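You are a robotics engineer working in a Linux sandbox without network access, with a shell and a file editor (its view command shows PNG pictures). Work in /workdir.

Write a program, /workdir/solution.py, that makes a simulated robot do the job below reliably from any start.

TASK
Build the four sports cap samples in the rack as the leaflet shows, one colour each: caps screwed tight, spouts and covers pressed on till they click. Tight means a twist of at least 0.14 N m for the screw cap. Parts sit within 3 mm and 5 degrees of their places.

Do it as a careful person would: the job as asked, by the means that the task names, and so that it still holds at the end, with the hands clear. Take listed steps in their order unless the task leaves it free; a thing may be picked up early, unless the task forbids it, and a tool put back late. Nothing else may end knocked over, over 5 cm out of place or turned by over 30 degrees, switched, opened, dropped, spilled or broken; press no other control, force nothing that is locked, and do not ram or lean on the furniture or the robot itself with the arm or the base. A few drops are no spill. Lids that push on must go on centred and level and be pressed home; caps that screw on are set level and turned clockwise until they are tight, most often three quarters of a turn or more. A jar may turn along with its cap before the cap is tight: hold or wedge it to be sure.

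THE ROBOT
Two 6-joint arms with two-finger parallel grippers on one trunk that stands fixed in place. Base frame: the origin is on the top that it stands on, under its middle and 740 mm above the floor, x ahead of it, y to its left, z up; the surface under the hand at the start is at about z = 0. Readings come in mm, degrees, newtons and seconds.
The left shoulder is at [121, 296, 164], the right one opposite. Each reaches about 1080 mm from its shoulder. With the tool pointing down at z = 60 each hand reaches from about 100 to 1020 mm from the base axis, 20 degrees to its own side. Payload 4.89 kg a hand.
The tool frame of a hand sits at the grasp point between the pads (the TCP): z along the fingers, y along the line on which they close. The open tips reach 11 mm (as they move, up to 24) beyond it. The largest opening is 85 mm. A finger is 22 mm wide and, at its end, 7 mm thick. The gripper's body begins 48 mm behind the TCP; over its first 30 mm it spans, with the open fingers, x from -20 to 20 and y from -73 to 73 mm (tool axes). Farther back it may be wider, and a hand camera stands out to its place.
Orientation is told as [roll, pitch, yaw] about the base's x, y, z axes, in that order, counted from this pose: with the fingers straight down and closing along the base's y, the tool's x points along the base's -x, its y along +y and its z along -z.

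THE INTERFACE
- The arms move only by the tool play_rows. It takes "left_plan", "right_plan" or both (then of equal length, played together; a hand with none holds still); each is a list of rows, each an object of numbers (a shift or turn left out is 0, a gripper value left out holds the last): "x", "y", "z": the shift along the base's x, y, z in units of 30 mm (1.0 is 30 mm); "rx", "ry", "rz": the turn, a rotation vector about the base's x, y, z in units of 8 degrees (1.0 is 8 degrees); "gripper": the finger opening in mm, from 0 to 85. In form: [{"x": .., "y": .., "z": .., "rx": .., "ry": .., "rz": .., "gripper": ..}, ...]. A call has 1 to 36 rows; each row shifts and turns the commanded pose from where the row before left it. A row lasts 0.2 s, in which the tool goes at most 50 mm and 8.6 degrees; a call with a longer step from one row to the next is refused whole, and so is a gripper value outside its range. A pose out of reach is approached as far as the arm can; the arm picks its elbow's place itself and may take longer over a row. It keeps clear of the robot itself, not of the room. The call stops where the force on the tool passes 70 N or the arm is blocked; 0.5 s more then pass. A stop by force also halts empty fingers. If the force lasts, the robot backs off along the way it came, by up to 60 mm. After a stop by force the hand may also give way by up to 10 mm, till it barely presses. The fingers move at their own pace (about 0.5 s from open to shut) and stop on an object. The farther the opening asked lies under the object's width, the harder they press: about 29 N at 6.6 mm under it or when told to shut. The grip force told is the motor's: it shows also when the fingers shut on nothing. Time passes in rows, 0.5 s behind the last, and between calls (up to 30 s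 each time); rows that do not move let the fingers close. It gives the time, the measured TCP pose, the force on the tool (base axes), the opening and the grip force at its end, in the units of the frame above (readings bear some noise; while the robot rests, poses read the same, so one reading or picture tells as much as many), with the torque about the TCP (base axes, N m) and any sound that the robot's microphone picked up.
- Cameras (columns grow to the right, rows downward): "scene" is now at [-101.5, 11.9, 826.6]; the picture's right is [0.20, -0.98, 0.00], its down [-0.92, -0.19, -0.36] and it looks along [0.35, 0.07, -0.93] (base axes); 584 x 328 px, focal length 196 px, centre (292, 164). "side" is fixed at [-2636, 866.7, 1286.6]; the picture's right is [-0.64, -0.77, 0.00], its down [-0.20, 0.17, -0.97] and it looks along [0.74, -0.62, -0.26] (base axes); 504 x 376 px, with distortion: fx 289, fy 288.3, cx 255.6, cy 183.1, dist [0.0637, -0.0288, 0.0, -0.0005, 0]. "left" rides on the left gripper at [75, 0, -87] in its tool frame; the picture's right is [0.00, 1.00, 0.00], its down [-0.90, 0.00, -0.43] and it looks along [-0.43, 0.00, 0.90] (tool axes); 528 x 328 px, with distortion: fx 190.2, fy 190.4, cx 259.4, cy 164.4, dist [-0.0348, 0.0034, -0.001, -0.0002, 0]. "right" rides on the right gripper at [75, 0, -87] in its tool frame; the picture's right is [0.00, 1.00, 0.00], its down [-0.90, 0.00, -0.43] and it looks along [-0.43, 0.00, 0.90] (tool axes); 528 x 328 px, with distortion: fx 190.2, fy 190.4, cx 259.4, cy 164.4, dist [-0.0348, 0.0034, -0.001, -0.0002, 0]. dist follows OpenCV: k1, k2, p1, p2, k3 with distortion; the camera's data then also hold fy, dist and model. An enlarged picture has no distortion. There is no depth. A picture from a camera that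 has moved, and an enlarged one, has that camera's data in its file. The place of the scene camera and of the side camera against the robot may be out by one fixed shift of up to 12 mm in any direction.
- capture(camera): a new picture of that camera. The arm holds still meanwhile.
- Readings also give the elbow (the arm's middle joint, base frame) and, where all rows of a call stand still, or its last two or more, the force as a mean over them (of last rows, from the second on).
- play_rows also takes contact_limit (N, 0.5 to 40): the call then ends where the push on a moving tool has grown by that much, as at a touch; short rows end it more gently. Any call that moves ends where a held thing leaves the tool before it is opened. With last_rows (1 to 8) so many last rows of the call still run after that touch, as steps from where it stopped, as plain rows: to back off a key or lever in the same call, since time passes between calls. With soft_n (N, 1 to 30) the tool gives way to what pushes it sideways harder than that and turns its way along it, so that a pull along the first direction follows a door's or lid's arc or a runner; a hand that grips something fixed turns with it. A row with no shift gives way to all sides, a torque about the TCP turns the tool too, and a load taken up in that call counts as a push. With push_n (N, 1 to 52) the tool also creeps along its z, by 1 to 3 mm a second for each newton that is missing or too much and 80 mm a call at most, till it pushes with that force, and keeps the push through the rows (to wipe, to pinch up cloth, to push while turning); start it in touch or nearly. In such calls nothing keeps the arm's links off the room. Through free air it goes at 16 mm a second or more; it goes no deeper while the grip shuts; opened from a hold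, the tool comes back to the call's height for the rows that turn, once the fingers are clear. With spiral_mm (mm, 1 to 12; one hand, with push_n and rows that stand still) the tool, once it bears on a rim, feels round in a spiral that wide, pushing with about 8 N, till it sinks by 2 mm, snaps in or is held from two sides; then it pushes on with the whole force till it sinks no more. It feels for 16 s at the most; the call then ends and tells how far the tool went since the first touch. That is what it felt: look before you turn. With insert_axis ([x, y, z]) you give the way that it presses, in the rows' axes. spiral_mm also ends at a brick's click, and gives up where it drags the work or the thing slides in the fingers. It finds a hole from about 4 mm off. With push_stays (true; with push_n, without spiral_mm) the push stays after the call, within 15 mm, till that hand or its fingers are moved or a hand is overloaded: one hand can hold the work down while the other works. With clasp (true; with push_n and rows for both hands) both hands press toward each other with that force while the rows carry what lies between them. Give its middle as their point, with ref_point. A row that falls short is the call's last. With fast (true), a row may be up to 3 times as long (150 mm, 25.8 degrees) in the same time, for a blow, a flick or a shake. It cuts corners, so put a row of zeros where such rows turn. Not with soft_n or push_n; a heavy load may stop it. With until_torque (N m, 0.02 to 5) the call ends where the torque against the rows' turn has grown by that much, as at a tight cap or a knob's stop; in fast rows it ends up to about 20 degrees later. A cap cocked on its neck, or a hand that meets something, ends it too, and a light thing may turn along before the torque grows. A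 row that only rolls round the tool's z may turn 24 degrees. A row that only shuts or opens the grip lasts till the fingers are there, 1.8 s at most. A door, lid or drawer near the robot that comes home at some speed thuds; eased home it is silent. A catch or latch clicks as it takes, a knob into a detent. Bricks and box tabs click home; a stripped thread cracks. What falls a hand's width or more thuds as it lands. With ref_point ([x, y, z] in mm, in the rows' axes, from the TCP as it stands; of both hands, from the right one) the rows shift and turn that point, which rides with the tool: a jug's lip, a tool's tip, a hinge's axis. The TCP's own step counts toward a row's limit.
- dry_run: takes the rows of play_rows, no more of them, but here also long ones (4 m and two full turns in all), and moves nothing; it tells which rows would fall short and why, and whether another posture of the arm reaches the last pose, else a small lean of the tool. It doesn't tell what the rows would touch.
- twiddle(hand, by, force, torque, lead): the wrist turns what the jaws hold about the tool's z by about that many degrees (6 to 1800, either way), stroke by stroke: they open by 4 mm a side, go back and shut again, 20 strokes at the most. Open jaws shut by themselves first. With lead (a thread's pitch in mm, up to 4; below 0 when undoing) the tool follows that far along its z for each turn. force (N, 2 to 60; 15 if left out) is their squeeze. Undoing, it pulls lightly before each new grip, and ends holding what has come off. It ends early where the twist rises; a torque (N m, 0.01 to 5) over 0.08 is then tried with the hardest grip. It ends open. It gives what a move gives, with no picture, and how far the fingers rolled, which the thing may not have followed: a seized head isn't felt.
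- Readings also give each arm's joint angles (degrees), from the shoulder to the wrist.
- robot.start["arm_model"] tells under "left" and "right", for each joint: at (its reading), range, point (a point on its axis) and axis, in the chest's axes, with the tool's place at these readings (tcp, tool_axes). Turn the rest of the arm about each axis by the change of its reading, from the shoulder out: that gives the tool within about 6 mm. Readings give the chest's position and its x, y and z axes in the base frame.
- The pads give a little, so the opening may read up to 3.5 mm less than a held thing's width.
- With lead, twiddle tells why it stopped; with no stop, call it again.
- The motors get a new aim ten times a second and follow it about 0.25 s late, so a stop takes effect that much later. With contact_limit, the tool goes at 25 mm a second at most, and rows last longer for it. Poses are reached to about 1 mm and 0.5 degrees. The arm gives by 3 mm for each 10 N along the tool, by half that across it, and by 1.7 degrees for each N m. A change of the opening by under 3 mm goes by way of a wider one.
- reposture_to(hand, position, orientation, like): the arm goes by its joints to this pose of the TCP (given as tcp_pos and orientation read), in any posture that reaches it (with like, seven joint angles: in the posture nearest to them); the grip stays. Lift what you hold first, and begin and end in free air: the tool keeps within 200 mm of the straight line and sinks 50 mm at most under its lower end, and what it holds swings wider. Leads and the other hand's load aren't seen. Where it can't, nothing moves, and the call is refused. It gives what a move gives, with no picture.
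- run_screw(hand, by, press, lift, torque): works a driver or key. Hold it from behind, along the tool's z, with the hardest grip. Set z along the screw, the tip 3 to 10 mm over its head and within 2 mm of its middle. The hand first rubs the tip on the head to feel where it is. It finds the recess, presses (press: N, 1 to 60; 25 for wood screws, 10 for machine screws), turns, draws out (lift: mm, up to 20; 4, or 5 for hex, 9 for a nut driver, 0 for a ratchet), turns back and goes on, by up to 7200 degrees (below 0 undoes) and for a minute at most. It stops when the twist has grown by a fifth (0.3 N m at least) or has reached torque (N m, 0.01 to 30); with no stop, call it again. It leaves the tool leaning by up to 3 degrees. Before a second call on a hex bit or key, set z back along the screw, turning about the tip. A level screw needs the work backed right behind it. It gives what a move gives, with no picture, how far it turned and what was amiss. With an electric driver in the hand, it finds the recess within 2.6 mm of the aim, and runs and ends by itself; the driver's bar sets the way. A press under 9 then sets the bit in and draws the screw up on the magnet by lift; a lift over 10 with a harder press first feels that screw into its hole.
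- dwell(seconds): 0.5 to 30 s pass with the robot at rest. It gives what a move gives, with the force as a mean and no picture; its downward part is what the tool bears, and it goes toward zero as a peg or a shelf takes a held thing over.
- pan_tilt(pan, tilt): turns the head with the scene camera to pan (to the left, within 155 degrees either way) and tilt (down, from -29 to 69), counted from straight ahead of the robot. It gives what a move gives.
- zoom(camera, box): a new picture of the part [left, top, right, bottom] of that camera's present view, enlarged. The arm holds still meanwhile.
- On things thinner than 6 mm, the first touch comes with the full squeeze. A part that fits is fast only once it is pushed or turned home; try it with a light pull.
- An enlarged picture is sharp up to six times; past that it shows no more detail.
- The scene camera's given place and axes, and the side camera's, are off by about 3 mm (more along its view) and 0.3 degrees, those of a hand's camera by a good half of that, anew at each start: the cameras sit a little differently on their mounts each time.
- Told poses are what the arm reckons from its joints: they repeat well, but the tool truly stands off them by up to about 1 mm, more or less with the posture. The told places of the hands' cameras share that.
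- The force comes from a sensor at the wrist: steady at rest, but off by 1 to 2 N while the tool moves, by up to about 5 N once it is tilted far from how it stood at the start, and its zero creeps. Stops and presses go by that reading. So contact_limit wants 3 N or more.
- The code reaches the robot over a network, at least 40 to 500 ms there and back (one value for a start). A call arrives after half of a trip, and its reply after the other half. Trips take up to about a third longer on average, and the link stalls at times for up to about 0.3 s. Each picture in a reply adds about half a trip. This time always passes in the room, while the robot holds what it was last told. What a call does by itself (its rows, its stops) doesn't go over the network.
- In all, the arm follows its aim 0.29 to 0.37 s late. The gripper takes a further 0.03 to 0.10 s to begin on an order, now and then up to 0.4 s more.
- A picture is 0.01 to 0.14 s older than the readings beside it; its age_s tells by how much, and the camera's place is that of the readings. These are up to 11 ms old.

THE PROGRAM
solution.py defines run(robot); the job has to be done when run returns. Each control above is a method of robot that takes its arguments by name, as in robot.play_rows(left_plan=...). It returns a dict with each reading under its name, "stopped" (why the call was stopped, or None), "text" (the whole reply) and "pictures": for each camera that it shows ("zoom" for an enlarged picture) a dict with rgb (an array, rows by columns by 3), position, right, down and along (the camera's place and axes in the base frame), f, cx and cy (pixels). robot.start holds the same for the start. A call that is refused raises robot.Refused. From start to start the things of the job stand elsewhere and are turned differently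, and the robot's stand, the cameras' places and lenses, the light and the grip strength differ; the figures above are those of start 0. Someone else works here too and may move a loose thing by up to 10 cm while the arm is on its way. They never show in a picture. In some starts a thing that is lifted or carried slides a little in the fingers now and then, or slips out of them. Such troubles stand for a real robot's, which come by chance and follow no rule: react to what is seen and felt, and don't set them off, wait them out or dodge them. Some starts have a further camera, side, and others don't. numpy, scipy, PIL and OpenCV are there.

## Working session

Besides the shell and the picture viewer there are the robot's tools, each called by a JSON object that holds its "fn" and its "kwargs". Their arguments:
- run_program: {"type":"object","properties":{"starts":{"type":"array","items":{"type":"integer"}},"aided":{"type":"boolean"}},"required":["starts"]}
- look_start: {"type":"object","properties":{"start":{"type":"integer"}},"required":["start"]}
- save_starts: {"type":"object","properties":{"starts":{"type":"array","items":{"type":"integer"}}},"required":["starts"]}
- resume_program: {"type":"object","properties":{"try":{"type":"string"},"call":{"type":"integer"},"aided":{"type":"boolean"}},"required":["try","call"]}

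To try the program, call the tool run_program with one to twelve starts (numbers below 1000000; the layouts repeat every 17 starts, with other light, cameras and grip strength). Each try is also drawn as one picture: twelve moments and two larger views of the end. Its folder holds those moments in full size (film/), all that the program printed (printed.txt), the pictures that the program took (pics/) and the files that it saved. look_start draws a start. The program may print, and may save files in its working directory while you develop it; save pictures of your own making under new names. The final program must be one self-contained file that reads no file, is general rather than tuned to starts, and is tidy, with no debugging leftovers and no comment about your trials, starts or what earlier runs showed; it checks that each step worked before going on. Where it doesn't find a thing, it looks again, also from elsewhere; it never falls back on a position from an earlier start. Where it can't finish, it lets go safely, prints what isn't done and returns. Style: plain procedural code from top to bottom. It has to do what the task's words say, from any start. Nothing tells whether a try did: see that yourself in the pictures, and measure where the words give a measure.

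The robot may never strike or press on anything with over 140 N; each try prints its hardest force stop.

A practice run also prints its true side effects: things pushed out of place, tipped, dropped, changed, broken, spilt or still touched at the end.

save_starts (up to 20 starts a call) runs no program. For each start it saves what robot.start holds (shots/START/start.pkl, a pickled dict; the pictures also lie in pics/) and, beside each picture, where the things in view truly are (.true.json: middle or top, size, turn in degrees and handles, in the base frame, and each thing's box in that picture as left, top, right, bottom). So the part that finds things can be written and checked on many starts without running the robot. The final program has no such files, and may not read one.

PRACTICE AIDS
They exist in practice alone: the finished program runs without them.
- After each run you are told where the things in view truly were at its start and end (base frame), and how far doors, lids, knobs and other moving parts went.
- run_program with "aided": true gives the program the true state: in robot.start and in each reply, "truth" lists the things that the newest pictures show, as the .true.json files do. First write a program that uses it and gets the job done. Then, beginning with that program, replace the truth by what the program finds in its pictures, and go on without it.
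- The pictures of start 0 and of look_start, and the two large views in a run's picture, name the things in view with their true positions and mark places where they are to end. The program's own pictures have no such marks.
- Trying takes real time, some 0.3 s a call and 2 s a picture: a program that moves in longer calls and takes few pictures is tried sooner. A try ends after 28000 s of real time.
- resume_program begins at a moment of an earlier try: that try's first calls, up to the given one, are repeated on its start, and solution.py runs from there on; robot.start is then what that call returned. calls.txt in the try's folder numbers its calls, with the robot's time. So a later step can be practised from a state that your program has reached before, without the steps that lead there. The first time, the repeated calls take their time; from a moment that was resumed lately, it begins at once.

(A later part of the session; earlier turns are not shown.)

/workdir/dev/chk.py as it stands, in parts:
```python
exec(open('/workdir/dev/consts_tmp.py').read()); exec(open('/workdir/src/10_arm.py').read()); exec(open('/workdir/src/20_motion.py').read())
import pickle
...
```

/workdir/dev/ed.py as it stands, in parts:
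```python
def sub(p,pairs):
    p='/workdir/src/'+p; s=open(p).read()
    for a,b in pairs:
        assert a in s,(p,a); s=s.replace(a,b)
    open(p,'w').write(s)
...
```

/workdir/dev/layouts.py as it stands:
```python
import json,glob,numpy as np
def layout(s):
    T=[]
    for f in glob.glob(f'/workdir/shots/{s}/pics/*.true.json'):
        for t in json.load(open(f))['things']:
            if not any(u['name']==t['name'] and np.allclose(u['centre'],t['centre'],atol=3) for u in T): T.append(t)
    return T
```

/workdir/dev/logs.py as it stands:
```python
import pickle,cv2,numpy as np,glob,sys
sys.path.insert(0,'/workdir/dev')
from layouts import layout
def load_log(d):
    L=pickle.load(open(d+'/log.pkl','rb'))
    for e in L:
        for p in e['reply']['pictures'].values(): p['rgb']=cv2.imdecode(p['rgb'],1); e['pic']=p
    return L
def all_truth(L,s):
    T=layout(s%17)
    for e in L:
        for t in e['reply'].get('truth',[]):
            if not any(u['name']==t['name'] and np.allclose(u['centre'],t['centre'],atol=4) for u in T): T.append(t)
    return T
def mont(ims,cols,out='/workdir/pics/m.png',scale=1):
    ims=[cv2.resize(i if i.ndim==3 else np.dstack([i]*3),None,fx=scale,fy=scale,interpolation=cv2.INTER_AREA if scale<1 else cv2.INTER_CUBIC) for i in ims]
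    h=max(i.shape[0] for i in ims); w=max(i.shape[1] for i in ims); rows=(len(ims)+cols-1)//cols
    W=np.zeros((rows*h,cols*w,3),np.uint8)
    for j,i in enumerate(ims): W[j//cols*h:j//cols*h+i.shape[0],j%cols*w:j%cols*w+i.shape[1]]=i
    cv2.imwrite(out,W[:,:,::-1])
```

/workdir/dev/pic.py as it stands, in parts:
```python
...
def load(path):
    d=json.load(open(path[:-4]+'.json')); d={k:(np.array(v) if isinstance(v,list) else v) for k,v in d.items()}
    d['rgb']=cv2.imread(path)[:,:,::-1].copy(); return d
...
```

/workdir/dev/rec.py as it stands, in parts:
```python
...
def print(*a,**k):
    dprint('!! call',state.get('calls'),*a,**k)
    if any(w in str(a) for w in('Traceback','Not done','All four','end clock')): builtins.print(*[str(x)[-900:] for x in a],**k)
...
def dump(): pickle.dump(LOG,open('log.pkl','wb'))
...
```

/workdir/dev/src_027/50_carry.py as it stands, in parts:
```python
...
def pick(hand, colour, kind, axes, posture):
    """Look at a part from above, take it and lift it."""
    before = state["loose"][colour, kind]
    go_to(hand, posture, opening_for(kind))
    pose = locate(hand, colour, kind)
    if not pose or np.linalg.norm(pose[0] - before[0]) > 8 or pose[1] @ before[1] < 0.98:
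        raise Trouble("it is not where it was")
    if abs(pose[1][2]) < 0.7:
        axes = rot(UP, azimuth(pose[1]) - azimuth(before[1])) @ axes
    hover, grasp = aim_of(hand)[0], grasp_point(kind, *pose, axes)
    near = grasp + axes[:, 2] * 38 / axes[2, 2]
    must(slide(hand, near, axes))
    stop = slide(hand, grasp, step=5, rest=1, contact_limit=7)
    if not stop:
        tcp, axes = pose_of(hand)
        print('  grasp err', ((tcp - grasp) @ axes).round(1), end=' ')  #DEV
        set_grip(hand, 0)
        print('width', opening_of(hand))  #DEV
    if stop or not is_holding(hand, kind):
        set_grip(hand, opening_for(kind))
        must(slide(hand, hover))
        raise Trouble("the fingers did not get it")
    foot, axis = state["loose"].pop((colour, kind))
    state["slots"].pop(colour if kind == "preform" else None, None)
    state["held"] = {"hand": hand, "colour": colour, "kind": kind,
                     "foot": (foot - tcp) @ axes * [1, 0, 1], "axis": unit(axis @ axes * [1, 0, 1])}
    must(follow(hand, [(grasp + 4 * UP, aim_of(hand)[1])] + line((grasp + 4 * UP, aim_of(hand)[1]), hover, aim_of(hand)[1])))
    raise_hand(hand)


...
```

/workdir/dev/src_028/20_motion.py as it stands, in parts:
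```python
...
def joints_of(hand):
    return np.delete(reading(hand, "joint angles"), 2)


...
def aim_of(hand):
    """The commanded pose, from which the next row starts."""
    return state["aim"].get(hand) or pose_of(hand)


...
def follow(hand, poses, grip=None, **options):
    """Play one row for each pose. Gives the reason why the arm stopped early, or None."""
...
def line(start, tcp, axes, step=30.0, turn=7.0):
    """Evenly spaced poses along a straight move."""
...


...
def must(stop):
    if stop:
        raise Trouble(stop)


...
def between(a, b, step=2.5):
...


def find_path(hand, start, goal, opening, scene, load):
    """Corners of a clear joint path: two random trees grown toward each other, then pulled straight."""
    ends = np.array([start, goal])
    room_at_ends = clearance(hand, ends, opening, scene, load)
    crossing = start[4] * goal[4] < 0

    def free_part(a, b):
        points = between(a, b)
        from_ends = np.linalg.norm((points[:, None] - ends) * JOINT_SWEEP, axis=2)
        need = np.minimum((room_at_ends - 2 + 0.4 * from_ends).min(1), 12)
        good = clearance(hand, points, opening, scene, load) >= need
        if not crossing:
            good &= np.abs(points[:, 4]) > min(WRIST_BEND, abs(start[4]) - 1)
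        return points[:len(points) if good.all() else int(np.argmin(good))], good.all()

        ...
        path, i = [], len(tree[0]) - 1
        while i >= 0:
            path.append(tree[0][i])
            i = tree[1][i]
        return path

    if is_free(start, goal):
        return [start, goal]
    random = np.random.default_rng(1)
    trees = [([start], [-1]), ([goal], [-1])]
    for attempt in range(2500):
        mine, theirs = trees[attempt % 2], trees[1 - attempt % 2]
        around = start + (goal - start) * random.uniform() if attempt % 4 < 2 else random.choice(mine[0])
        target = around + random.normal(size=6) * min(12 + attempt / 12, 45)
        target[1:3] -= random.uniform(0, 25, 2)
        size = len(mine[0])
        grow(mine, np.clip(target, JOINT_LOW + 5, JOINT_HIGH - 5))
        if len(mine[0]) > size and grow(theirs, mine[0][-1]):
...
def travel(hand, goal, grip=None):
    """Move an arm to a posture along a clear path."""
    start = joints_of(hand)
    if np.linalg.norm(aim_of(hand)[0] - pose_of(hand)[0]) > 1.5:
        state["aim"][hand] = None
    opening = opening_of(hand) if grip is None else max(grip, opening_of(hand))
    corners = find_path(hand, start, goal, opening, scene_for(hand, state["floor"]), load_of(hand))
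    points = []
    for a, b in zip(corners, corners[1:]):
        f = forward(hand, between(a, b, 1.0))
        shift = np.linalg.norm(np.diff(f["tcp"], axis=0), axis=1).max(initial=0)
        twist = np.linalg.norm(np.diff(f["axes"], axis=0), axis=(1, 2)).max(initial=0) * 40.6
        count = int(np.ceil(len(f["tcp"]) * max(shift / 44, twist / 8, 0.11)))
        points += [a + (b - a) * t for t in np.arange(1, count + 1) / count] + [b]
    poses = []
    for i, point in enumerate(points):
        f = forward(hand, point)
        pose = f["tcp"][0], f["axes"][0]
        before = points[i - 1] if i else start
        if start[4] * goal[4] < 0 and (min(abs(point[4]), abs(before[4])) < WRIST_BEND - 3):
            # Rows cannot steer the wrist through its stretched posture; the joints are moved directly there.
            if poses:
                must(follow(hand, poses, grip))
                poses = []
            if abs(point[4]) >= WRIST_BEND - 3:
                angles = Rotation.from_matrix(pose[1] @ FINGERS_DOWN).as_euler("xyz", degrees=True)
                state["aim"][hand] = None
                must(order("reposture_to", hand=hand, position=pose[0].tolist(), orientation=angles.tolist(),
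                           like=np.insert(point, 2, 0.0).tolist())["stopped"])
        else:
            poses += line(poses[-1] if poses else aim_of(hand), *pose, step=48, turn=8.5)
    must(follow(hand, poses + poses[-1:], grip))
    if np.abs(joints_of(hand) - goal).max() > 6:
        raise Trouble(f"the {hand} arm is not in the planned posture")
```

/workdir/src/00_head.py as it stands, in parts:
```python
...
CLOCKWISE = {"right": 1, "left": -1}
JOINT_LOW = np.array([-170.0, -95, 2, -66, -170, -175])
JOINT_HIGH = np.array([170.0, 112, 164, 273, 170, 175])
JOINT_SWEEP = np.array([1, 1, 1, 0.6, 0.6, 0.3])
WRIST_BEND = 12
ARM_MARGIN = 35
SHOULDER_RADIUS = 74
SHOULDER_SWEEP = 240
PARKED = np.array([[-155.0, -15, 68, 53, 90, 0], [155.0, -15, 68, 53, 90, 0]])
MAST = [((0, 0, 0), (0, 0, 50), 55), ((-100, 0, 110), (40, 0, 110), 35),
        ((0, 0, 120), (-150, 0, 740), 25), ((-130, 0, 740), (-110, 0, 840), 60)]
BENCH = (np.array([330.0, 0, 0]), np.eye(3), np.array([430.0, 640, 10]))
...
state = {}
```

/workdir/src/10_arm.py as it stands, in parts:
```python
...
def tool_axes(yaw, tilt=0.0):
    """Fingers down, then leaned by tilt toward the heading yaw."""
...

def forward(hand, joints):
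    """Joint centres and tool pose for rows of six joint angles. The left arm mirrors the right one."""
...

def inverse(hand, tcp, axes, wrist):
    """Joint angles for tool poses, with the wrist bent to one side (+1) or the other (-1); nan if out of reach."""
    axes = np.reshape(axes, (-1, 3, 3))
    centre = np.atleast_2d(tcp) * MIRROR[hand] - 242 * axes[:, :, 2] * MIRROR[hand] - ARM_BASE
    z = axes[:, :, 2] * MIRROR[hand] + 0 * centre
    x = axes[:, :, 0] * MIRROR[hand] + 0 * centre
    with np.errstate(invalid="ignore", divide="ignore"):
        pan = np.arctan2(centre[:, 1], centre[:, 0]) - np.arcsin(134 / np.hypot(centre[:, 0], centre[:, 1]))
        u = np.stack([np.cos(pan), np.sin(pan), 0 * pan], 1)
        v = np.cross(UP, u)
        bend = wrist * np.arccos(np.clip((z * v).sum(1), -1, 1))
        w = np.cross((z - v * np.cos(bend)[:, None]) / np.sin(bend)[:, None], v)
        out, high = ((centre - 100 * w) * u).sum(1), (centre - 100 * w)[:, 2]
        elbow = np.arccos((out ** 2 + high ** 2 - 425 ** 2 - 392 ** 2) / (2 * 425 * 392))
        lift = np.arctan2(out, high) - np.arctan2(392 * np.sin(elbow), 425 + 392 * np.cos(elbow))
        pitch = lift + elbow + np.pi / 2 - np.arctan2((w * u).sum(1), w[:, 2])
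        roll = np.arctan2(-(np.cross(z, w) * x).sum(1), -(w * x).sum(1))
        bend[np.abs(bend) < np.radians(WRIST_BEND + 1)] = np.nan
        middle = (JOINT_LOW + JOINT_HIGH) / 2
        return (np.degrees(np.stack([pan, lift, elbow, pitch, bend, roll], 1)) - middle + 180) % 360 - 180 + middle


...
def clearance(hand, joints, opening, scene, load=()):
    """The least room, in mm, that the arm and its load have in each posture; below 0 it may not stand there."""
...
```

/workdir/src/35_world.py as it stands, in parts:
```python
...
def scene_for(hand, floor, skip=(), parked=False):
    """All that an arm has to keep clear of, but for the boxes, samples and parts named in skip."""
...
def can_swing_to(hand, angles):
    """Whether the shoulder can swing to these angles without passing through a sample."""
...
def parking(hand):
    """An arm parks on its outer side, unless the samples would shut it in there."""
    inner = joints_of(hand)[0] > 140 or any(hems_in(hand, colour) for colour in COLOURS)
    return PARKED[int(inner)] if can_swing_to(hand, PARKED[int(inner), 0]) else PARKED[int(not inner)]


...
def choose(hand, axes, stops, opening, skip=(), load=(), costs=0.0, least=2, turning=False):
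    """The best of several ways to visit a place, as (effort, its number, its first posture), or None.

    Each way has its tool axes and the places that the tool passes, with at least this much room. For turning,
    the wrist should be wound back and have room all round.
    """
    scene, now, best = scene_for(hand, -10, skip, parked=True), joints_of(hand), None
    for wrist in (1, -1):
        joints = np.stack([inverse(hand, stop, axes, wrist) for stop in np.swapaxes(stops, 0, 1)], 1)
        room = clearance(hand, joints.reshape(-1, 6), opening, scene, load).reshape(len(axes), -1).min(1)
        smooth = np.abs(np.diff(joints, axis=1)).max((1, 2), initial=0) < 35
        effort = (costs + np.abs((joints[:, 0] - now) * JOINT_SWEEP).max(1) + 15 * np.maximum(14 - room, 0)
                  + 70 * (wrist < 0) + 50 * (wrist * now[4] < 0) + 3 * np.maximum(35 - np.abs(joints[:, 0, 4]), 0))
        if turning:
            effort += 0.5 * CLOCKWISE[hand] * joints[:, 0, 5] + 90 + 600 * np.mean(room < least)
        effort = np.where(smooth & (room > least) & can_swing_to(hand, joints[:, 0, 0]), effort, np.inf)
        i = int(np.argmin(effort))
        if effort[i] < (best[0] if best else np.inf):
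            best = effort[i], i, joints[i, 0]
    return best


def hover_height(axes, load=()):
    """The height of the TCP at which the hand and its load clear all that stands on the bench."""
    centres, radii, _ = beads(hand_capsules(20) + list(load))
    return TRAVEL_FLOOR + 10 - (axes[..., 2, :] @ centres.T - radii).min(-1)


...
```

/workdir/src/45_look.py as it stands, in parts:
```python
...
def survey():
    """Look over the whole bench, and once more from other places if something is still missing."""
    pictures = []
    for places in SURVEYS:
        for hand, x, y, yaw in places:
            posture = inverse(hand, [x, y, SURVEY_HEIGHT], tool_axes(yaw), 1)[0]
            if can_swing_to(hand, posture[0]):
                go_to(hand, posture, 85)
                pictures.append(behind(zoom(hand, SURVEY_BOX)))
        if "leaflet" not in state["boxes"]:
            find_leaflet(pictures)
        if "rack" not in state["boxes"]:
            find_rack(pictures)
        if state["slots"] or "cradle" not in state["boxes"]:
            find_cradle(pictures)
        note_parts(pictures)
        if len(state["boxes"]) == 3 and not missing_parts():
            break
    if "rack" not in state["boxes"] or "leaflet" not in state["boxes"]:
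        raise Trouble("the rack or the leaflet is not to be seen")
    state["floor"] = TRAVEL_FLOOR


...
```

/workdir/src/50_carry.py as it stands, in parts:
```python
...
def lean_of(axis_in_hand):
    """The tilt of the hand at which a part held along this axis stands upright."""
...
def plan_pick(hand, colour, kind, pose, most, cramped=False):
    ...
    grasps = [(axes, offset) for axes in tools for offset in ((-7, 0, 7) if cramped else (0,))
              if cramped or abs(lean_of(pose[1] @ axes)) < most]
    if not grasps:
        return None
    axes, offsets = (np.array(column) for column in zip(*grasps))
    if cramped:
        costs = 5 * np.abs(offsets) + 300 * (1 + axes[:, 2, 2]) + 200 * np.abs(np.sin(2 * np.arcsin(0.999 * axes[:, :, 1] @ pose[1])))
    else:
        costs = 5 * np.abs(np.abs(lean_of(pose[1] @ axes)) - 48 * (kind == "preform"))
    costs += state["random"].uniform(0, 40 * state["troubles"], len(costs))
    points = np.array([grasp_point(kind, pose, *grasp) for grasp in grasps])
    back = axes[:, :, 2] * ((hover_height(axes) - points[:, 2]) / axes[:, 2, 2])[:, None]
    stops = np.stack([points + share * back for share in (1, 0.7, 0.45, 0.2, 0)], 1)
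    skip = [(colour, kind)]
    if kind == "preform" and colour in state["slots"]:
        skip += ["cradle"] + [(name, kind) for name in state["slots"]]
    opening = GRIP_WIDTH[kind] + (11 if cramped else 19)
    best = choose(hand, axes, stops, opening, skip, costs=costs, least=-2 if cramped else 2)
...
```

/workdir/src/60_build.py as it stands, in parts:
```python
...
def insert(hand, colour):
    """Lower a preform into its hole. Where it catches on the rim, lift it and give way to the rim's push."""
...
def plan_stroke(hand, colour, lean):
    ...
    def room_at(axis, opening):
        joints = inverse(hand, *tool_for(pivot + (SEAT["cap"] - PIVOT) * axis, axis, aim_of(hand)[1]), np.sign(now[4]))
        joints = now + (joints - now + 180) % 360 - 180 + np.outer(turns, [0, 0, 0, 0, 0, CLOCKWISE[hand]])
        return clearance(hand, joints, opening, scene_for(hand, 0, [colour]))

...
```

```bash
cd /workdir; cp -r src dev/src_032; cat dev/ed.py; grep -n "inverse(" src/*.py dev/mock*.py; cat > /tmp/e1.py <<'E'
import sys; sys.path.insert(0,'dev')
from ed import *
sub('src/00_head.py',[
("JOINT_LOW = np.array([-170.0, -95, 2, -66, -170, -175])","JOINT_LOW = np.array([-170.0, -95, 15, -66, 10, -175])"),
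("WRIST_BEND = 12\n",""),
("[155.0, -15, 68, 53, 90, 0]])","[90.0, -15, 45, 30, 90, 0]])"),
("((-130, 0, 740), (-110, 0, 840), 60)","((-130, 0, 740), (-110, 0, 840), 90)"),
])
sub('src/10_arm.py',[
('''def inverse(hand, tcp, axes, wrist):
    """Joint angles for tool poses, with the wrist bent to one side (+1) or the other (-1); nan if out of reach."""''',
'''def inverse(hand, tcp, axes):
    """Joint angles for tool poses; nan if out of reach."""'''),
("bend = wrist * np.arccos","bend = np.arccos"),
("        bend[np.abs(bend) < np.radians(WRIST_BEND + 1)] = np.nan\n",""),
])
sub('src/20_motion.py',[
("    crossing = start[4] * goal[4] < 0\n","    wanted = 12 + 8 * (state[\"troubles\"] % 4)\n"),
(".min(1), 12)\n",".min(1), wanted)\n"),
("""        if not crossing:
            good &= np.abs(points[:, 4]) > min(WRIST_BEND, abs(start[4]) - 1)
""",""),
("    random = np.random.default_rng(1)\n","    random = state[\"random\"]\n"),
])
s=open('src/20_motion.py').read()
i=s.index("    points = []\n    for a, b in zip(corners"); j=s.index("    must(follow(hand, poses + poses[-1:], grip))")
s=s[:i]+'''    poses = []
    for a, b in zip(corners, corners[1:]):
        f = forward(hand, between(a, b, 1.0))
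        shift = np.linalg.norm(np.diff(f["tcp"], axis=0), axis=1).max(initial=0)
        twist = np.linalg.norm(np.diff(f["axes"], axis=0), axis=(1, 2)).max(initial=0) * 40.6
        count = int(np.ceil(len(f["tcp"]) * max(shift / 44, twist / 8, 0.11)))
        f = forward(hand, a + np.outer(np.r_[1:count + 1, count] / count, b - a))
        for pose in zip(f["tcp"], f["axes"]):
            poses += line(poses[-1] if poses else aim_of(hand), *pose, step=48, turn=8.5)
'''+s[j:]
open('src/20_motion.py','w').write(s)
s=open('src/35_world.py').read()
i=s.index("    scene, now, best = scene_for(hand, -10"); j=s.index("def hover_height")
s=s[:i]+'''    scene = scene_for(hand, -10, skip, parked=True)
    joints = np.stack([inverse(hand, stop, axes) for stop in np.swapaxes(stops, 0, 1)], 1)
    room = clearance(hand, joints.reshape(-1, 6), opening, scene, load).reshape(len(axes), -1).min(1)
    smooth = np.abs(np.diff(joints, axis=1)).max((1, 2), initial=0) < 35
    effort = (costs + np.abs((joints[:, 0] - joints_of(hand)) * JOINT_SWEEP).max(1) + 15 * np.maximum(14 - room, 0)
              + 3 * np.maximum(np.abs(joints[:, 0, 4] - 90) - 55, 0))
    if turning:
        effort += 0.5 * CLOCKWISE[hand] * joints[:, 0, 5] + 90 + 600 * np.mean(room < least)
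    effort = np.where(smooth & (room > least) & can_swing_to(hand, joints[:, 0, 0]), effort, np.inf)
    i = int(np.argmin(effort))
    return (effort[i], i, joints[i, 0]) if np.isfinite(effort[i]) else None


'''+s[j:]
s=s.replace('inner = joints_of(hand)[0] > 140 or any(','inner = any(')
open('src/35_world.py','w').write(s)
sub('src/45_look.py',[("tool_axes(yaw), 1)[0]","tool_axes(yaw))[0]")])
sub('src/60_build.py',[(", aim_of(hand)[1]), np.sign(now[4]))",", aim_of(hand)[1]))")])
sub('src/50_carry.py',[
('''        costs = 5 * np.abs(np.abs(lean_of(pose[1] @ axes)) - 48 * (kind == "preform"))
''','''        leans = np.abs(lean_of(pose[1] @ axes))
        costs = 5 * np.abs(leans - 48) if kind == "preform" else 5 * leans + 1000 * (leans > 50)
''')])
E
python3 /tmp/e1.py; cat dev/mockrun.py; cat dev/mock.py | head -120
```

```text
def sub(p,pairs):
    p='/workdir/src/'+p; s=open(p).read()
    for a,b in pairs:
        assert a in s,(p,a); s=s.replace(a,b)
    open(p,'w').write(s)
def cut(p,a,b,new):
    p='/workdir/src/'+p; s=open(p).read(); i=s.index(a); j=s.index(b,i) if b else len(s); open(p,'w').write(s[:i]+new+s[j:])
src/10_arm.py:50:def inverse(hand, tcp, axes, wrist):
src/35_world.py:95:        joints = np.stack([inverse(hand, stop, axes, wrist) for stop in np.swapaxes(stops, 0, 1)], 1)
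src/45_look.py:72:            posture = inverse(hand, [x, y, SURVEY_HEIGHT], tool_axes(yaw), 1)[0]
src/60_build.py:79:        joints = inverse(hand, *tool_for(pivot + (SEAT["cap"] - PIVOT) * axis, axis, aim_of(hand)[1]), np.sign(now[4]))
import sys,time,glob,io,contextlib
sys.path.insert(0,'/workdir/dev')
from mock import *
from logs import load_log,all_truth
import os
NM={'screw cap':'cap','spout':'spout','dust cover':'cover'}
def full_layout(n):
    f=f'/workdir/dev/layout_{n%17}.json'
    if os.path.exists(f): import json; return json.load(open(f))
    return all_truth(load_log(f'/workdir/runs/026_start{n}'),n) if os.path.exists(f'/workdir/runs/026_start{n}') else layout(n)
def go(n,verbose=False):
    G={}; src='\n\n'.join(open(f).read() for f in sorted(glob.glob('/workdir/src/*.py')))
    src=''.join(l for l in src.splitlines(True) if not l.rstrip().endswith('#DEV')); open('/tmp/mocksrc.py','w').write(src)
    exec(compile(src,'/tmp/mocksrc.py','exec'),G); m=Mock(n,G); T=full_layout(n); S=G['state']; UP=G['UP']; ev=[]
    def survey():
        for h,x,y,yaw in G['SURVEYS'][0][-1:]: G['go_to'](h,G['inverse'](h,[x,y,400],G['tool_axes'](yaw),1)[0],85)
        L=([t for t in T if t['name']=='leaflet']+[dict(yaw=-90,centre=[560,100,0])])[0]; A=G['rot'](UP,L['yaw']+90)@G['rot']([0,1,0],27)
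        S['boxes']['leaflet']=(np.r_[L['centre'][:2],0]-96.5*G['heading'](L['yaw']+90)+A@(G['LEAFLET_SIZE']*[.45,0,.5]),A,G['LEAFLET_SIZE']/2)
        K=[t for t in T if t['name']=='sample rack'][0]; G['set_rack'](np.array([*K['centre'][:2],K['yaw']])); S['holes']=dict(zip(G['COLOURS'],G['HOLES']))
        P=[t for t in T if t['name']=='preform']; S['slots']=dict(zip(('blue','yellow','grey','red'),G['SLOTS']))
        G['set_cradle'](np.array([*np.mean([t['centre'] for t in P],0)[:2],P[0]['yaw']]))
        for name,k in NM.items():
            for c,t in zip(G['COLOURS'],[t for t in T if t['name']==name]): S['loose'][c,k]=(np.r_[t['centre'][:2],0.],UP)
        S['floor']=135
    def locate(h,c,k): m.width=G['GRIP_WIDTH'][k]; return S['loose'][c,k]
    _build=G['build']
    def build(c,k):
        if (c,k) not in S['loose']: ev.append('?'); S['built'].append((c,k)); return True
        S['turned']=0; t=m.r['clock']; r=_build(c,k); return r
    _follow=G['follow']
    def follow(h,poses,grip=None,**o):
        if 'until_torque' in o and S['turned']+6*len(poses)>650: poses=poses[:max(2,(650-S['turned'])//6+1)]
        if 'contact_limit' in o and S['held'] and S['held']['kind']=='cap' and len(poses)>14: poses=poses[:-6]
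        r=_follow(h,poses,grip,**o)
        if 'contact_limit' in o: S['sounds']='snap'
        if 'until_torque' in o:
            S['turned']+=6*len(poses); ev.append(str(6*len(poses)))
            if S['turned']>650: S['aim'][h]=None; return 'torque'
        return r
    _mount=G['mount']; _sd=G['set_down']
    def mount(h,c,k): ev.append(h[0].upper()+('' if G['joints_of'](h)[4]>0 else '-')); _mount(h,c,k); ev[-1]+=('' if G['joints_of'](h)[4]>0 else '~')
    def set_down(h): ev.append('(move %s %s)'%(h,S['held']['kind'])); _sd(h)
    G.update(survey=survey,locate=locate,build=build,follow=follow,mount=mount,set_down=set_down,look=lambda *a:dict(robot=(np.zeros((0,3)),np.zeros(0))),check_held=lambda p:1,check_rack=lambda p:None,fit_sample=lambda p,c,k,*a:(UP,G['SEAT'][k]),calibrate=lambda h:None)
    t=time.time(); G['run'](m); print('start',n,'clock %.0f calls %d cpu %.0f'%(m.r['clock'],m.calls,time.time()-t),' '.join(ev),flush=True)
for n in sys.argv[1:]: go(int(n))
import sys,pickle,runpy,time,numpy as np
sys.path.insert(0,'/workdir/dev')
from layouts import layout
from scipy.spatial.transform import Rotation
class Mock:
    class Refused(Exception): pass
    def __init__(s,n,G):
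        s.G=G; s.start=pickle.load(open(f'/workdir/shots/{n}/start.pkl','rb')); s.r=dict(s.start); s.T=layout(n); s.start['truth']=s.T; s.calls=0; s.pics=0
        s.q={h:np.delete(s.r[h+'_joint angles'],2) for h in('left','right')}
        s.p={h:(G['forward'](h,s.q[h])['tcp'][0],G['forward'](h,s.q[h])['axes'][0]) for h in s.q}
    def reply(s,**k):
        r=dict(s.r,stopped=None,truth=s.T,pictures={},**k); s.calls+=1
        for h in s.q:
            r[h+'_tcp_pos']=s.p[h][0].tolist(); r[h+'_orientation']=Rotation.from_matrix(s.p[h][1]@s.G['FINGERS_DOWN']).as_euler('xyz',degrees=True).tolist(); r[h+'_joint angles']=np.insert(s.q[h],2,0).tolist()
        return r
    def play_rows(s,left_plan=None,right_plan=None,**k):
        for h,plan in(('left',left_plan),('right',right_plan)):
            for row in plan or []:
                d=np.array([row.get(a,0) for a in 'xyz'])*30; w=np.array([row.get('r'+a,0) for a in 'xyz'])*8
                roll=np.linalg.norm(np.cross(w,s.p[h][1][:,2]))<.5
                if np.linalg.norm(d)>50 or np.linalg.norm(w)>(24 if roll else 8.6): raise s.Refused(f'long row {d} {w}')
                p=(s.p[h][0]+d,Rotation.from_rotvec(w,degrees=True).as_matrix()@s.p[h][1])
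                s.G['WRIST_BEND']-=11; q=s.G['inverse'](h,*p,np.sign(s.q[h][4]))[0]; s.G['WRIST_BEND']+=11
                if not np.isfinite(q).all() or np.abs(q-s.q[h]).max()>60: print('MOCK jump',h,s.q[h].round(),q.round(),s.p[h][0].round(),d.round(1),w.round(1),[f.function for f in __import__('inspect').stack(0)[2:8]]); return s.reply(**{'hand out of reach':1})
                s.p[h]=p; s.q[h]=q; s.r['clock']+=.2 if 'contact_limit' not in k else max(.2,np.linalg.norm(d)/25)
                if 'gripper' in row: s.r[h+'_opening']=max(row['gripper'],getattr(s,'width',0))
        s.r['clock']+=.8
        return s.reply()
    def reposture_to(s,hand,position,orientation,like):
        s.q[hand]=np.delete(like,2); f=s.G['forward'](hand,s.q[hand]); s.p[hand]=(f['tcp'][0],f['axes'][0]); s.r['clock']+=1.5; return s.reply()
    def zoom(s,camera,box):
        s.pics+=1; r=s.reply(); r['pictures']={'zoom':dict(s.start['pictures'][camera])}; return r
    def dwell(s,seconds): s.r['clock']+=seconds; return s.reply()
if __name__=='__main__':
    for n in sys.argv[2:]:
        G={}; exec(compile(open(sys.argv[1]).read(),sys.argv[1],'exec'),G); G['dump']=lambda:None
        m=Mock(int(n),G); t=time.time(); G['run'](m); print('== start',n,'clock %.0f calls %d pics %d cpu %.0f'%(m.r['clock'],m.calls,m.pics,time.time()-t),flush=True)Traceback (most recent call last):
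  File "/tmp/e1.py", line 3, in <module>
    sub('src/00_head.py',[
    ~~~^^^^^^^^^^^^^^^^^^^
    ("JOINT_LOW = np.array([-170.0, -95, 2, -66, -170, -175])","JOINT_LOW = np.array([-170.0, -95, 15, -66, 10, -175])"),
    ^^^^^^^^^^^^^^^^^^^^^^^^^^^^^^^^^^^^^^^^^^^^^^^^^^^^^^^^^^^^^^^^^^^^^^^^^^^^^^^^^^^^^^^^^^^^^^^^^^^^^^^^^^^^^^^^^^^^^
    ...<2 lines>...
    ("((-130, 0, 740), (-110, 0, 840), 60)","((-130, 0, 740), (-110, 0, 840), 90)"),
    ^^^^^^^^^^^^^^^^^^^^^^^^^^^^^^^^^^^^^^^^^^^^^^^^^^^^^^^^^^^^^^^^^^^^^^^^^^^^^^^^
    ])
    ^^
  File "/workdir/dev/ed.py", line 2, in sub
    p='/workdir/src/'+p; s=open(p).read()
                           ~~~~^^^
FileNotFoundError: [Errno 2] No such file or directory: '/workdir/src/src/00_head.py'
```

```bash
cd /workdir; export OMP_NUM_THREADS=1 OPENBLAS_NUM_THREADS=1; sed -i "s#sub('src/#sub('#" /tmp/e1.py; python3 /tmp/e1.py
python3 - <<'E'
s=open('dev/mock.py').read()
s=s.replace("s.G['WRIST_BEND']-=11; q=s.G['inverse'](h,*p,np.sign(s.q[h][4]))[0]; s.G['WRIST_BEND']+=11","q=s.G['inverse'](h,*p)[0]")
open('dev/mock.py','w').write(s)
s=open('dev/mockrun.py').read()
s=s.replace("G['tool_axes'](yaw),1)[0]","G['tool_axes'](yaw))[0]")
open('dev/mockrun.py','w').write(s)
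E
(python3 dev/mockrun.py 0 1 2 3 4 5 6 7 8 > /tmp/m1.txt 2>&1 &  python3 dev/mockrun.py 9 10 11 12 13 14 15 16 > /tmp/m2.txt 2>&1; wait); cat /tmp/m1.txt /tmp/m2.txt | cut -c1-330
```

```text
All four samples are built.
start 0 clock 763 calls 339 cpu 8 L L L L L 342 312 12 L 336 318 12 L 156 156 156 156 30 12 L 48 126 126 126 126 102 12 L L L L L R R R
All four samples are built.
start 1 clock 550 calls 228 cpu 5 L L L L L 336 318 12 L 342 312 12 L 336 318 12 L 336 318 12 ? ? ? ? L L L ?
All four samples are built.
start 2 clock 712 calls 312 cpu 9 L L L L L 336 318 12 L 336 318 12 L 336 318 12 L 336 318 12 L L L L (move left spout) L L L L L
All four samples are built.
start 3 clock 723 calls 307 cpu 8 L L L L L 330 324 12 L 336 318 12 L 318 336 12 L 312 336 12 12 L L L L L L L R
All four samples are built.
start 4 clock 647 calls 283 cpu 7 L L L L L 342 312 12 L 336 318 12 L 336 318 12 L 336 318 12 L L L (move left spout) L ? L L L ?
All four samples are built.
start 5 clock 670 calls 289 cpu 7 L L L L L 336 318 12 L 336 318 12 L 330 324 12 L 312 336 12 12 L L L L L L L ?
All four samples are built.
start 6 clock 789 calls 321 cpu 9 L R R R R 342 312 12 R 336 318 12 R 336 318 12 R (move right cap) L 318 336 12 L L L L L L L R
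All four samples are built.
start 7 clock 761 calls 316 cpu 8 L L L L L 336 318 12 L 330 324 12 L 336 318 12 L 342 312 12 L L L L (move left spout) R R R R L
All four samples are built.
start 8 clock 629 calls 259 cpu 6 L L L L L 342 312 12 L 336 318 12 L 336 318 12 R 324 330 12 R ? ? ? R R R R
All four samples are built.
start 9 clock 637 calls 280 cpu 7 L L L L L 336 318 12 L 336 318 12 L (move left cap) L 336 318 12 ? L L L ? L L L L (move left cover) L
All four samples are built.
start 10 clock 601 calls 257 cpu 7 L L L L L 342 312 12 L 336 318 12 L 336 318 12 L 336 318 12 L ? ? ? L L L L
All four samples are built.
start 11 clock 740 calls 296 cpu 8 L L L L L 336 318 12 L 336 318 12 L 342 312 12 L (move left cap) R 270 276 108 12 ? ? R L L L L R
All four samples are built.
start 12 clock 678 calls 288 cpu 8 L L L L L 336 318 12 L 336 318 12 L 336 318 12 L 288 336 30 12 L L L L L L L ?
All four samples are built.
start 13 clock 436 calls 194 cpu 4 L L L L L 336 318 12 L 336 318 12 ? ? L L L ? L L ? ?
All four samples are built.
start 14 clock 749 calls 326 cpu 8 L L L L L 336 318 12 L 336 318 12 L 336 318 12 L 336 318 12 L L L L (move left spout) L L L L L (move left cover) L
All four samples are built.
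start 15 clock 545 calls 227 cpu 5 L L L L L 336 318 12 L 336 318 12 L 342 312 12 L 336 318 12 L L ? ? L ? ? ?
All four samples are built.
start 16 clock 678 calls 298 cpu 9 L L L L L 336 318 12 L 336 318 12 L 336 318 12 L 342 312 12 L L L L L L L L
```

```bash
cd /workdir; cat dev/logs.py dev/rec.py dev/vis.py; ls runs | tr '\n' ' '; du -sh runs; df -h . | tail -1
```

```text
import pickle,cv2,numpy as np,glob,sys
sys.path.insert(0,'/workdir/dev')
from layouts import layout
def load_log(d):
    L=pickle.load(open(d+'/log.pkl','rb'))
    for e in L:
        for p in e['reply']['pictures'].values(): p['rgb']=cv2.imdecode(p['rgb'],1); e['pic']=p
    return L
def all_truth(L,s):
    T=layout(s%17)
    for e in L:
        for t in e['reply'].get('truth',[]):
            if not any(u['name']==t['name'] and np.allclose(u['centre'],t['centre'],atol=4) for u in T): T.append(t)
    return T
def mont(ims,cols,out='/workdir/pics/m.png',scale=1):
    ims=[cv2.resize(i if i.ndim==3 else np.dstack([i]*3),None,fx=scale,fy=scale,interpolation=cv2.INTER_AREA if scale<1 else cv2.INTER_CUBIC) for i in ims]
    h=max(i.shape[0] for i in ims); w=max(i.shape[1] for i in ims); rows=(len(ims)+cols-1)//cols
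    W=np.zeros((rows*h,cols*w,3),np.uint8)
    for j,i in enumerate(ims): W[j//cols*h:j//cols*h+i.shape[0],j%cols*w:j%cols*w+i.shape[1]]=i
    cv2.imwrite(out,W[:,:,::-1])

# ---- dev recorder
import pickle,time,copy,inspect,traceback
LOG=[]
import builtins
DEVF=open('dev.txt','w')
def dprint(*a,**k): builtins.print(*a,**k,file=DEVF,flush=True)
def print(*a,**k):
    dprint('!! call',state.get('calls'),*a,**k)
    if any(w in str(a) for w in('Traceback','Not done','All four','end clock')): builtins.print(*[str(x)[-900:] for x in a],**k)
_order=order
def order(name,**k):
    state['calls']=state.get('calls',0)+1
    r=_order(name,**k)
    if r.get('heard') and 'snap' not in str(r['heard']): dprint('  HEARD',r['heard'],'call',state['calls'])
    if name in('zoom','capture'):
        tag=[f.function for f in inspect.stack(0)[1:7]]
        rr={a:b for a,b in r.items() if a!='pictures'}
        rr['pictures']={n:{**p,'rgb':cv2.imencode('.png',np.asarray(p['rgb']))[1]} for n,p in r['pictures'].items()}
        LOG.append(dict(tag=tag,note=state.get('note'),hand=k.get('camera'),box=k.get('box'),reply=rr,call=state['calls'],
            readings={a:b for a,b in state['readings'].items() if a not in('pictures','text','truth')},
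            state=copy.deepcopy({a:b for a,b in state.items() if a not in('robot','readings','truth')})))
    if 'truth' in r: state['truth']=r['truth']
    return r
def dump(): pickle.dump(LOG,open('log.pkl','wb'))
_run=run
def run(robot):
    try: _run(robot)
    except Exception: print(traceback.format_exc())
    print('end clock',state['readings']['clock'],'calls',state['calls'],'cpu',round(time.process_time()))
    dump()
import sys; sys.path.insert(0,'/workdir/dev')
from logs import *
import os
for f in sorted(os.listdir('/workdir/src')):
    if f.endswith('.py'): exec(compile(open('/workdir/src/'+f).read(),f,'exec'))
NOM=np.r_[75,0,-87,Rotation.from_matrix(np.array([[0,1,0],[-0.9028,0,-0.4301],[-0.4301,0,0.9028]]).T).as_rotvec(degrees=True)]
state['mount']={h:NOM.copy() for h in HANDS}
def P(e):
    state['readings']=e['readings']; p=prepare(e['hand'],e['pic']); p['rgb']=e['pic']['rgb']; p['truth']=e['reply'].get('truth'); return p
def overlay(pic,edges,scale=2,im=None,col=(255,0,255)):
    if im is None: im=cv2.resize(pic['rgb'],None,fx=scale,fy=scale,interpolation=cv2.INTER_CUBIC)
    pts,_,vis=edges; px=project(pic,pts); vis=vis&~hidden(pic['eye'],pts,pic['robot'])
    for x,y in (px[vis]+.5)*scale-.5: cv2.circle(im,(int(x*8),int(y*8)),7,col,-1,cv2.LINE_AA,3)
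    return im
def crop(im,pic,P3,r,scale):
    x,y=((project(pic,P3)+.5)*scale).astype(int); im=cv2.copyMakeBorder(im,r,r,r,r,0); return im[y:y+2*r,x:x+2*r]
002_start0 003_start4 004_start4 005_start4 006_start4 007_start4 008_start4 009_start4 010_start4 011_start4 012_start4 013_start4 014_start4 015_start4 016_start4 017_start4 018_start4 019_start4 020_start4 021_start4 022_start4 023_start4 024_start4 025_start0 025_start14 025_start5 025_start7 026_start0 026_start14 026_start16 026_start2 026_start3 026_start5 026_start6 026_start7 027_start1 027_start16 027_start5 028_start102 028_start104 028_start105 028_start106 028_start107 028_start108 028_start109 028_start110 028_start111 028_start112 028_start113 028_start118 029_start113 030_start109 031_start109 032_start0 032_start1 032_start11 032_start12 032_start13 032_start15 1.9G	runs
/dev/vda        252G  3.4G   78G   5% /
```

```bash
cd /workdir; export OMP_NUM_THREADS=1 OPENBLAS_NUM_THREADS=1; cat > dev/mklay.py <<'E'
import sys,json,collections; sys.path.insert(0,'dev')
from logs import *
done={}
for d in sorted(glob.glob('runs/02[678]_*')+glob.glob('runs/032_*')):
    n=int(d.split('start')[1])
    L=pickle.load(open(d+'/log.pkl','rb')); L=[e for e in L if e.get('note') is None][:14]
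    T=all_truth(L,n); c=collections.Counter(t['name'] for t in T)
    ok=all(c[k]==4 for k in('preform','screw cap','spout','dust cover'))
    if ok and n%17 not in done: done[n%17]=d; json.dump(T,open(f'dev/layout_{n%17}.json','w'))
    elif not ok: print(d,dict(c))
print(sorted(done))
L=pickle.load(open('runs/032_start1/log.pkl','rb')); print(L[20]['tag'],L[20]['reply']['truth'][:4])
E
python3 dev/mklay.py;(python3 dev/mockrun.py 1 4 5 8 9 > /tmp/m1.txt 2>&1 &  python3 dev/mockrun.py 10 11 12 13 15 > /tmp/m2.txt 2>&1; wait); cat /tmp/m1.txt /tmp/m2.txt | cut -c1-330
```

```text
runs/026_start0 {'sample rack': 1, 'preform': 4, 'screw cap': 4, 'dust cover': 4, 'spout': 2, 'leaflet': 1}
runs/026_start14 {'sample rack': 1, 'preform': 4, 'screw cap': 4, 'spout': 3, 'dust cover': 4}
runs/026_start16 {'sample rack': 1, 'preform': 3, 'screw cap': 4, 'spout': 3, 'dust cover': 2, 'leaflet': 1}
runs/026_start2 {'sample rack': 1, 'preform': 4, 'screw cap': 4, 'spout': 3, 'dust cover': 4}
runs/026_start3 {'sample rack': 1, 'preform': 4, 'screw cap': 4, 'dust cover': 4, 'spout': 1, 'leaflet': 1}
runs/026_start5 {'sample rack': 1, 'preform': 4, 'screw cap': 4, 'spout': 4, 'dust cover': 3}
runs/026_start6 {'sample rack': 1, 'preform': 4, 'screw cap': 4, 'dust cover': 4, 'leaflet': 1}
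runs/026_start7 {'sample rack': 1, 'preform': 4, 'screw cap': 4, 'dust cover': 1, 'spout': 2, 'leaflet': 1, 'preform cradle': 1}
runs/027_start5 {'sample rack': 1, 'preform': 4, 'screw cap': 4, 'spout': 4, 'dust cover': 3}
runs/032_start15 {'sample rack': 1, 'preform': 4, 'screw cap': 4, 'dust cover': 3, 'spout': 4, 'leaflet': 1, 'preform cradle': 1}
[0, 1, 2, 3, 4, 5, 6, 7, 8, 9, 10, 11, 12, 13, 16]
['zoom', 'look', 'locate', 'pick', 'fetch', 'next_step'] [{'name': 'sample rack', 'centre': [195.0, 134.0, 21.0], 'size': [270.0, 56.0, 42.0], 'yaw': -17.0, 'tilt': 0, 'foot_top_z': [0.0, 42.0]}, {'name': 'preform', 'centre': [260.0, 345.0, 24.0], 'size': [33.0, 33.0, 93.0], 'yaw': -105.0, 'tilt': 90, 'foot_top_z': [6.0, 41.0]}, {'name': 'preform', 'centre': [354.0, 422.0, 15.0], 'size': [33.0, 33.0, 93.0], 'yaw': -109.0, 'tilt': 90, 'foot_top_z': [-6.0, 37.0]}, {'name': 'preform', 'centre': [247.0, 297.0, 24.0], 'size': [33.0, 33.0, 93.0], 'yaw': -105.0, 'tilt': 90, 'foot_top_z': [6.0, 41.0]}]
All four samples are built.
start 1 clock 715 calls 312 cpu 9 L L L L L 336 318 12 L 342 312 12 L 336 318 12 L 336 318 12 L L L L L L L L (move left cover) L
All four samples are built.
start 4 clock 700 calls 311 cpu 9 L L L L L 342 312 12 L 336 318 12 L 336 318 12 L 336 318 12 L L L L (move left spout) L L L L L
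All four samples are built.
start 5 clock 689 calls 302 cpu 8 L L L L L 336 318 12 L 336 318 12 L 330 324 12 L 312 336 12 12 L L L L L L L L
All four samples are built.
start 8 clock 756 calls 306 cpu 8 L L L L L 342 312 12 L 336 318 12 L 336 318 12 R 324 330 12 R R L L L L L R
All four samples are built.
start 9 clock 772 calls 338 cpu 9 L L L L L 336 318 12 L 336 318 12 L (move left cap) L 336 318 12 L (move left cap) L 336 318 12 L L L L L L L L (move left cover) L
All four samples are built.
start 10 clock 680 calls 299 cpu 8 L L L L L 342 312 12 L 336 318 12 L 336 318 12 L 336 318 12 L L L L L L L L
All four samples are built.
start 11 clock 796 calls 324 cpu 9 L L L L L 336 318 12 L 336 318 12 L 342 312 12 L (move left cap) R 270 276 108 12 R R R L L L L R
All four samples are built.
start 12 clock 735 calls 316 cpu 9 L L L L L 336 318 12 L 336 318 12 L 336 318 12 L 288 336 30 12 L L L L L L L L (move left cover) L
All four samples are built.
start 13 clock 704 calls 302 cpu 8 L L L L L 336 318 12 L 336 318 12 L 336 318 12 R 336 318 12 R R R R R R R R
All four samples are built.
start 15 clock 545 calls 227 cpu 5 L L L L L 336 318 12 L 336 318 12 L 342 312 12 L 336 318 12 L L ? ? L ? ? ?
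```

```bash
cd /workdir; export OMP_NUM_THREADS=1 OPENBLAS_NUM_THREADS=1; cat > dev/t_rest.py <<'E'
import sys,json,collections; sys.path.insert(0,'dev')
from logs import *
for d in sorted(glob.glob('runs/028_*')+glob.glob('runs/032_*')):
    L=pickle.load(open(d+'/log.pkl','rb')); seen={}
    for e in L:
        for t in e['reply'].get('truth',[]):
            if t['name'] in('preform','screw cap','spout','dust cover') and t['centre'][2]<70:
                up={'preform':(90,24),'screw cap':(0,17),'spout':(0,9),'dust cover':(0,12)}[t['name']]
                if abs(t['tilt']-up[0])<3 and abs(t['centre'][2]-up[1])<1.5: continue
                if t['name']=='preform' and t['tilt']<8: continue
                k=(t['name'][:7],*(np.array(t['centre'])/6).round().astype(int)[:2],round(t['tilt']/5))
                seen.setdefault(k,[t,0]); seen[k][1]+=1
    print(d,len(L),'; '.join('%s %s t%d x%d'%(k[0],np.array(t['centre']).astype(int).tolist(),t['tilt'],n) for k,(t,n) in seen.items()))
E
python3 dev/t_rest.py
```

```text
runs/028_start102 64 preform [359, 171, 14] t86 x3; preform [359, 172, 14] t85 x38; preform [421, 303, 14] t87 x28; preform [269, -153, 14] t87 x18
runs/028_start104 63 
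runs/028_start105 60 
runs/028_start106 58 
runs/028_start107 61 
runs/028_start108 67 
runs/028_start109 59 preform [246, 334, 14] t87 x30
runs/028_start110 60 
runs/028_start111 60 
runs/028_start112 98 screw c [407, 122, 14] t125 x73
runs/028_start113 75 
runs/028_start118 58 spout [374, -3, 9] t90 x16
runs/032_start0 737 preform [109, 188, 54] t88 x411; preform [361, 395, 15] t90 x9; preform [357, 180, 14] t87 x1; preform [106, 195, 54] t88 x316; preform [333, 177, 14] t87 x2; preform [382, 67, 14] t87 x313; preform [257, 306, 18] t86 x195
runs/032_start1 164 preform [354, 422, 15] t90 x22; preform [183, -17, 14] t87 x4; preform [396, 182, 14] t87 x3; preform [272, 157, 14] t87 x116; screw c [403, 69, 14] t125 x20; screw c [393, 243, 16] t90 x1; screw c [225, -180, 14] t125 x3; screw c [211, -173, 14] t125 x2; screw c [185, -1, 17] t90 x4; screw c [352, -6, 14] t125 x3; screw c [182, -5, 17] t90 x1; spout [164, -59, 9] t88 x5
runs/032_start11 473 preform [363, 381, 31] t107 x196; preform [426, 415, 15] t90 x70; preform [363, 381, 31] t108 x204; preform [427, 417, 15] t90 x6; preform [418, 357, 15] t90 x5; preform [425, 411, 15] t90 x1; preform [394, 366, 16] t83 x11; preform [477, 411, 14] t87 x10; preform [423, 407, 15] t90 x6; preform [420, 412, 15] t90 x4; preform [401, 431, 15] t90 x15; preform [385, 374, 16] t83 x51; spout [660, 470, 9] t180 x20; spout [271, 1, 9] t180 x4; spout [274, -83, 9] t180 x4
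runs/032_start12 337 preform [227, 238, 14] t87 x177; preform [290, 172, 14] t87 x6; preform [251, 38, 14] t87 x3; preform [174, 292, 14] t87 x9; preform [356, 179, 14] t87 x1; screw c [348, -248, 14] t125 x8; screw c [388, 187, 14] t125 x10; screw c [404, 187, 14] t125 x11; screw c [341, 187, 14] t125 x5; screw c [364, 183, 17] t90 x8; screw c [283, 29, 14] t125 x3; screw c [277, 25, 14] t125 x6; screw c [281, 19, 14] t125 x9; screw c [286, 15, 14] t125 x139; screw c [330, 143, 14] t125 x4; screw c [355, 178, 17] t90 x1; screw c [266, 171, 14] t125 x98; dust co [367, 165, 14] t90 x6; dust co [371, 158, 14] t90 x9; dust co [372, 152, 14] t90 x9; dust co [366, 90, 14] t90 x2; dust co [356, 96, 14] t90 x1; dust co [359, 92, 14] t90 x6
runs/032_start13 641 preform [417, 447, 14] t87 x3; preform [480, 277, 14] t87 x13; preform [248, 530, 16] t89 x609; preform [363, 301, 14] t87 x3; screw c [313, 117, 56] t125 x148; screw c [308, 121, 56] t125 x323; dust co [377, 28, 12] t180 x157
runs/032_start15 250 preform [458, 434, 15] t90 x240; preform [509, 160, 14] t87 x37; preform [439, 75, 14] t87 x97; preform [504, 160, 14] t87 x97; preform [490, 241, 14] t87 x3; preform [216, 180, 14] t87 x1; screw c [490, -158, 14] t125 x25; screw c [484, -162, 14] t125 x10; screw c [484, -169, 14] t125 x24
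```

```bash
cd /workdir; export OMP_NUM_THREADS=1 OPENBLAS_NUM_THREADS=1; cat > dev/mkdata.py <<'E'
# dataset of close pictures with an unusual resting part
import sys,json,collections; sys.path.insert(0,'dev')
from vis import *
NM={'preform':'preform','screw cap':'cap','spout':'spout','dust cover':'cover'}
D=[]
for d in sorted(glob.glob('runs/028_*')+glob.glob('runs/032_*')):
    L=pickle.load(open(d+'/log.pkl','rb')); seen=collections.Counter()
    for e in L:
        if 'rack' not in e['state']['boxes']: continue
        p=e['reply']['pictures']['zoom']; eye=np.array(p['position']); A=np.array([p['right'],p['down'],p['along']]).T
        for t in e['reply'].get('truth',[]):
            if t['name'] in NM and t['centre'][2]<70:
                up={'preform':(90,24),'screw cap':(0,17),'spout':(0,9),'dust cover':(0,12)}[t['name']]
                usual=abs(t['tilt']-up[0])<3 and abs(t['centre'][2]-up[1])<1.5
                if t['name']=='preform' and (t['tilt']<8 or usual): continue
                c=(np.array(t['centre'])-eye)@A; px=np.array([p['cx'],p['cy']])+p['f']*c[:2]/c[2]; scale=p['f']/c[2]; m=scale*(50 if t['name']=='preform' else 20)
                if c[2]<0 or px.min()<m or px[0]>528-m or px[1]>328-m: continue
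                k=(t['name'],*(np.array(t['centre'])/15).round().astype(int)[:2],round(t['tilt']/5),e['tag'][2],e['tag'][1])
                if e['tag'][2] not in('locate','search') and e['tag'][1]!='survey': continue
                if usual and e['tag'][2]!='locate': continue
                seen[k]+=1
                if seen[k]<=(1 if usual else 3): D.append(dict(run=d[5:],e=e,t=t,kind=NM[t['name']],usual=usual,scale=scale,px=px))
pickle.dump(D,open('/tmp/data.pkl','wb'))
print(collections.Counter((x['kind'],x['usual'],x['e']['tag'][2] if x['e']['tag'][1]!='survey' else 'survey') for x in D))
E
python3 dev/mkdata.py; cat > /tmp/v.py <<'E'
import sys; sys.path.insert(0,'dev')
from vis import *
D=pickle.load(open('/tmp/data.pkl','rb')); ims=[]; seen=set()
for x in sorted(D,key=lambda x:-x['scale']):
    if x['usual']: continue
    k=(x['run'],x['kind'],*(np.array(x['t']['centre'])/25).round())
    if k in seen or (x['kind']=='preform' and x['t']['centre'][2]<14.5): continue
    seen.add(k); im=cv2.imdecode(x['e']['reply']['pictures']['zoom']['rgb'],1); r=int(x['scale']*(75 if x['kind']=='preform' else 35)); im=cv2.copyMakeBorder(im,r,r,r,r,0); a,b=x['px'].astype(int)
    im=cv2.resize(im[b:b+2*r,a:a+2*r],(190,190),interpolation=cv2.INTER_AREA); cv2.putText(im,'%s z%d t%d s%.1f'%(x['run'][9:],x['t']['centre'][2],x['t']['tilt'],x['scale']),(2,12),0,.42,(255,255,255)); ims.append((x['kind'],im))
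print(len(ims)); mont([i for k,i in sorted(ims,key=lambda a:a[0])][:40],8)
E
python3 /tmp/v.py
```

```text
Counter({('cap', True, 'locate'): 74, ('preform', False, 'search'): 67, ('preform', False, 'locate'): 62, ('spout', True, 'locate'): 61, ('cap', False, 'locate'): 48, ('cover', True, 'locate'): 43, ('preform', False, 'survey'): 41, ('cap', False, 'search'): 38, ('cover', False, 'locate'): 15, ('cap', False, 'survey'): 10, ('spout', False, 'locate'): 10, ('cover', False, 'search'): 9, ('spout', False, 'search'): 3, ('cover', False, 'survey'): 3, ('spout', False, 'survey'): 2})
40
```

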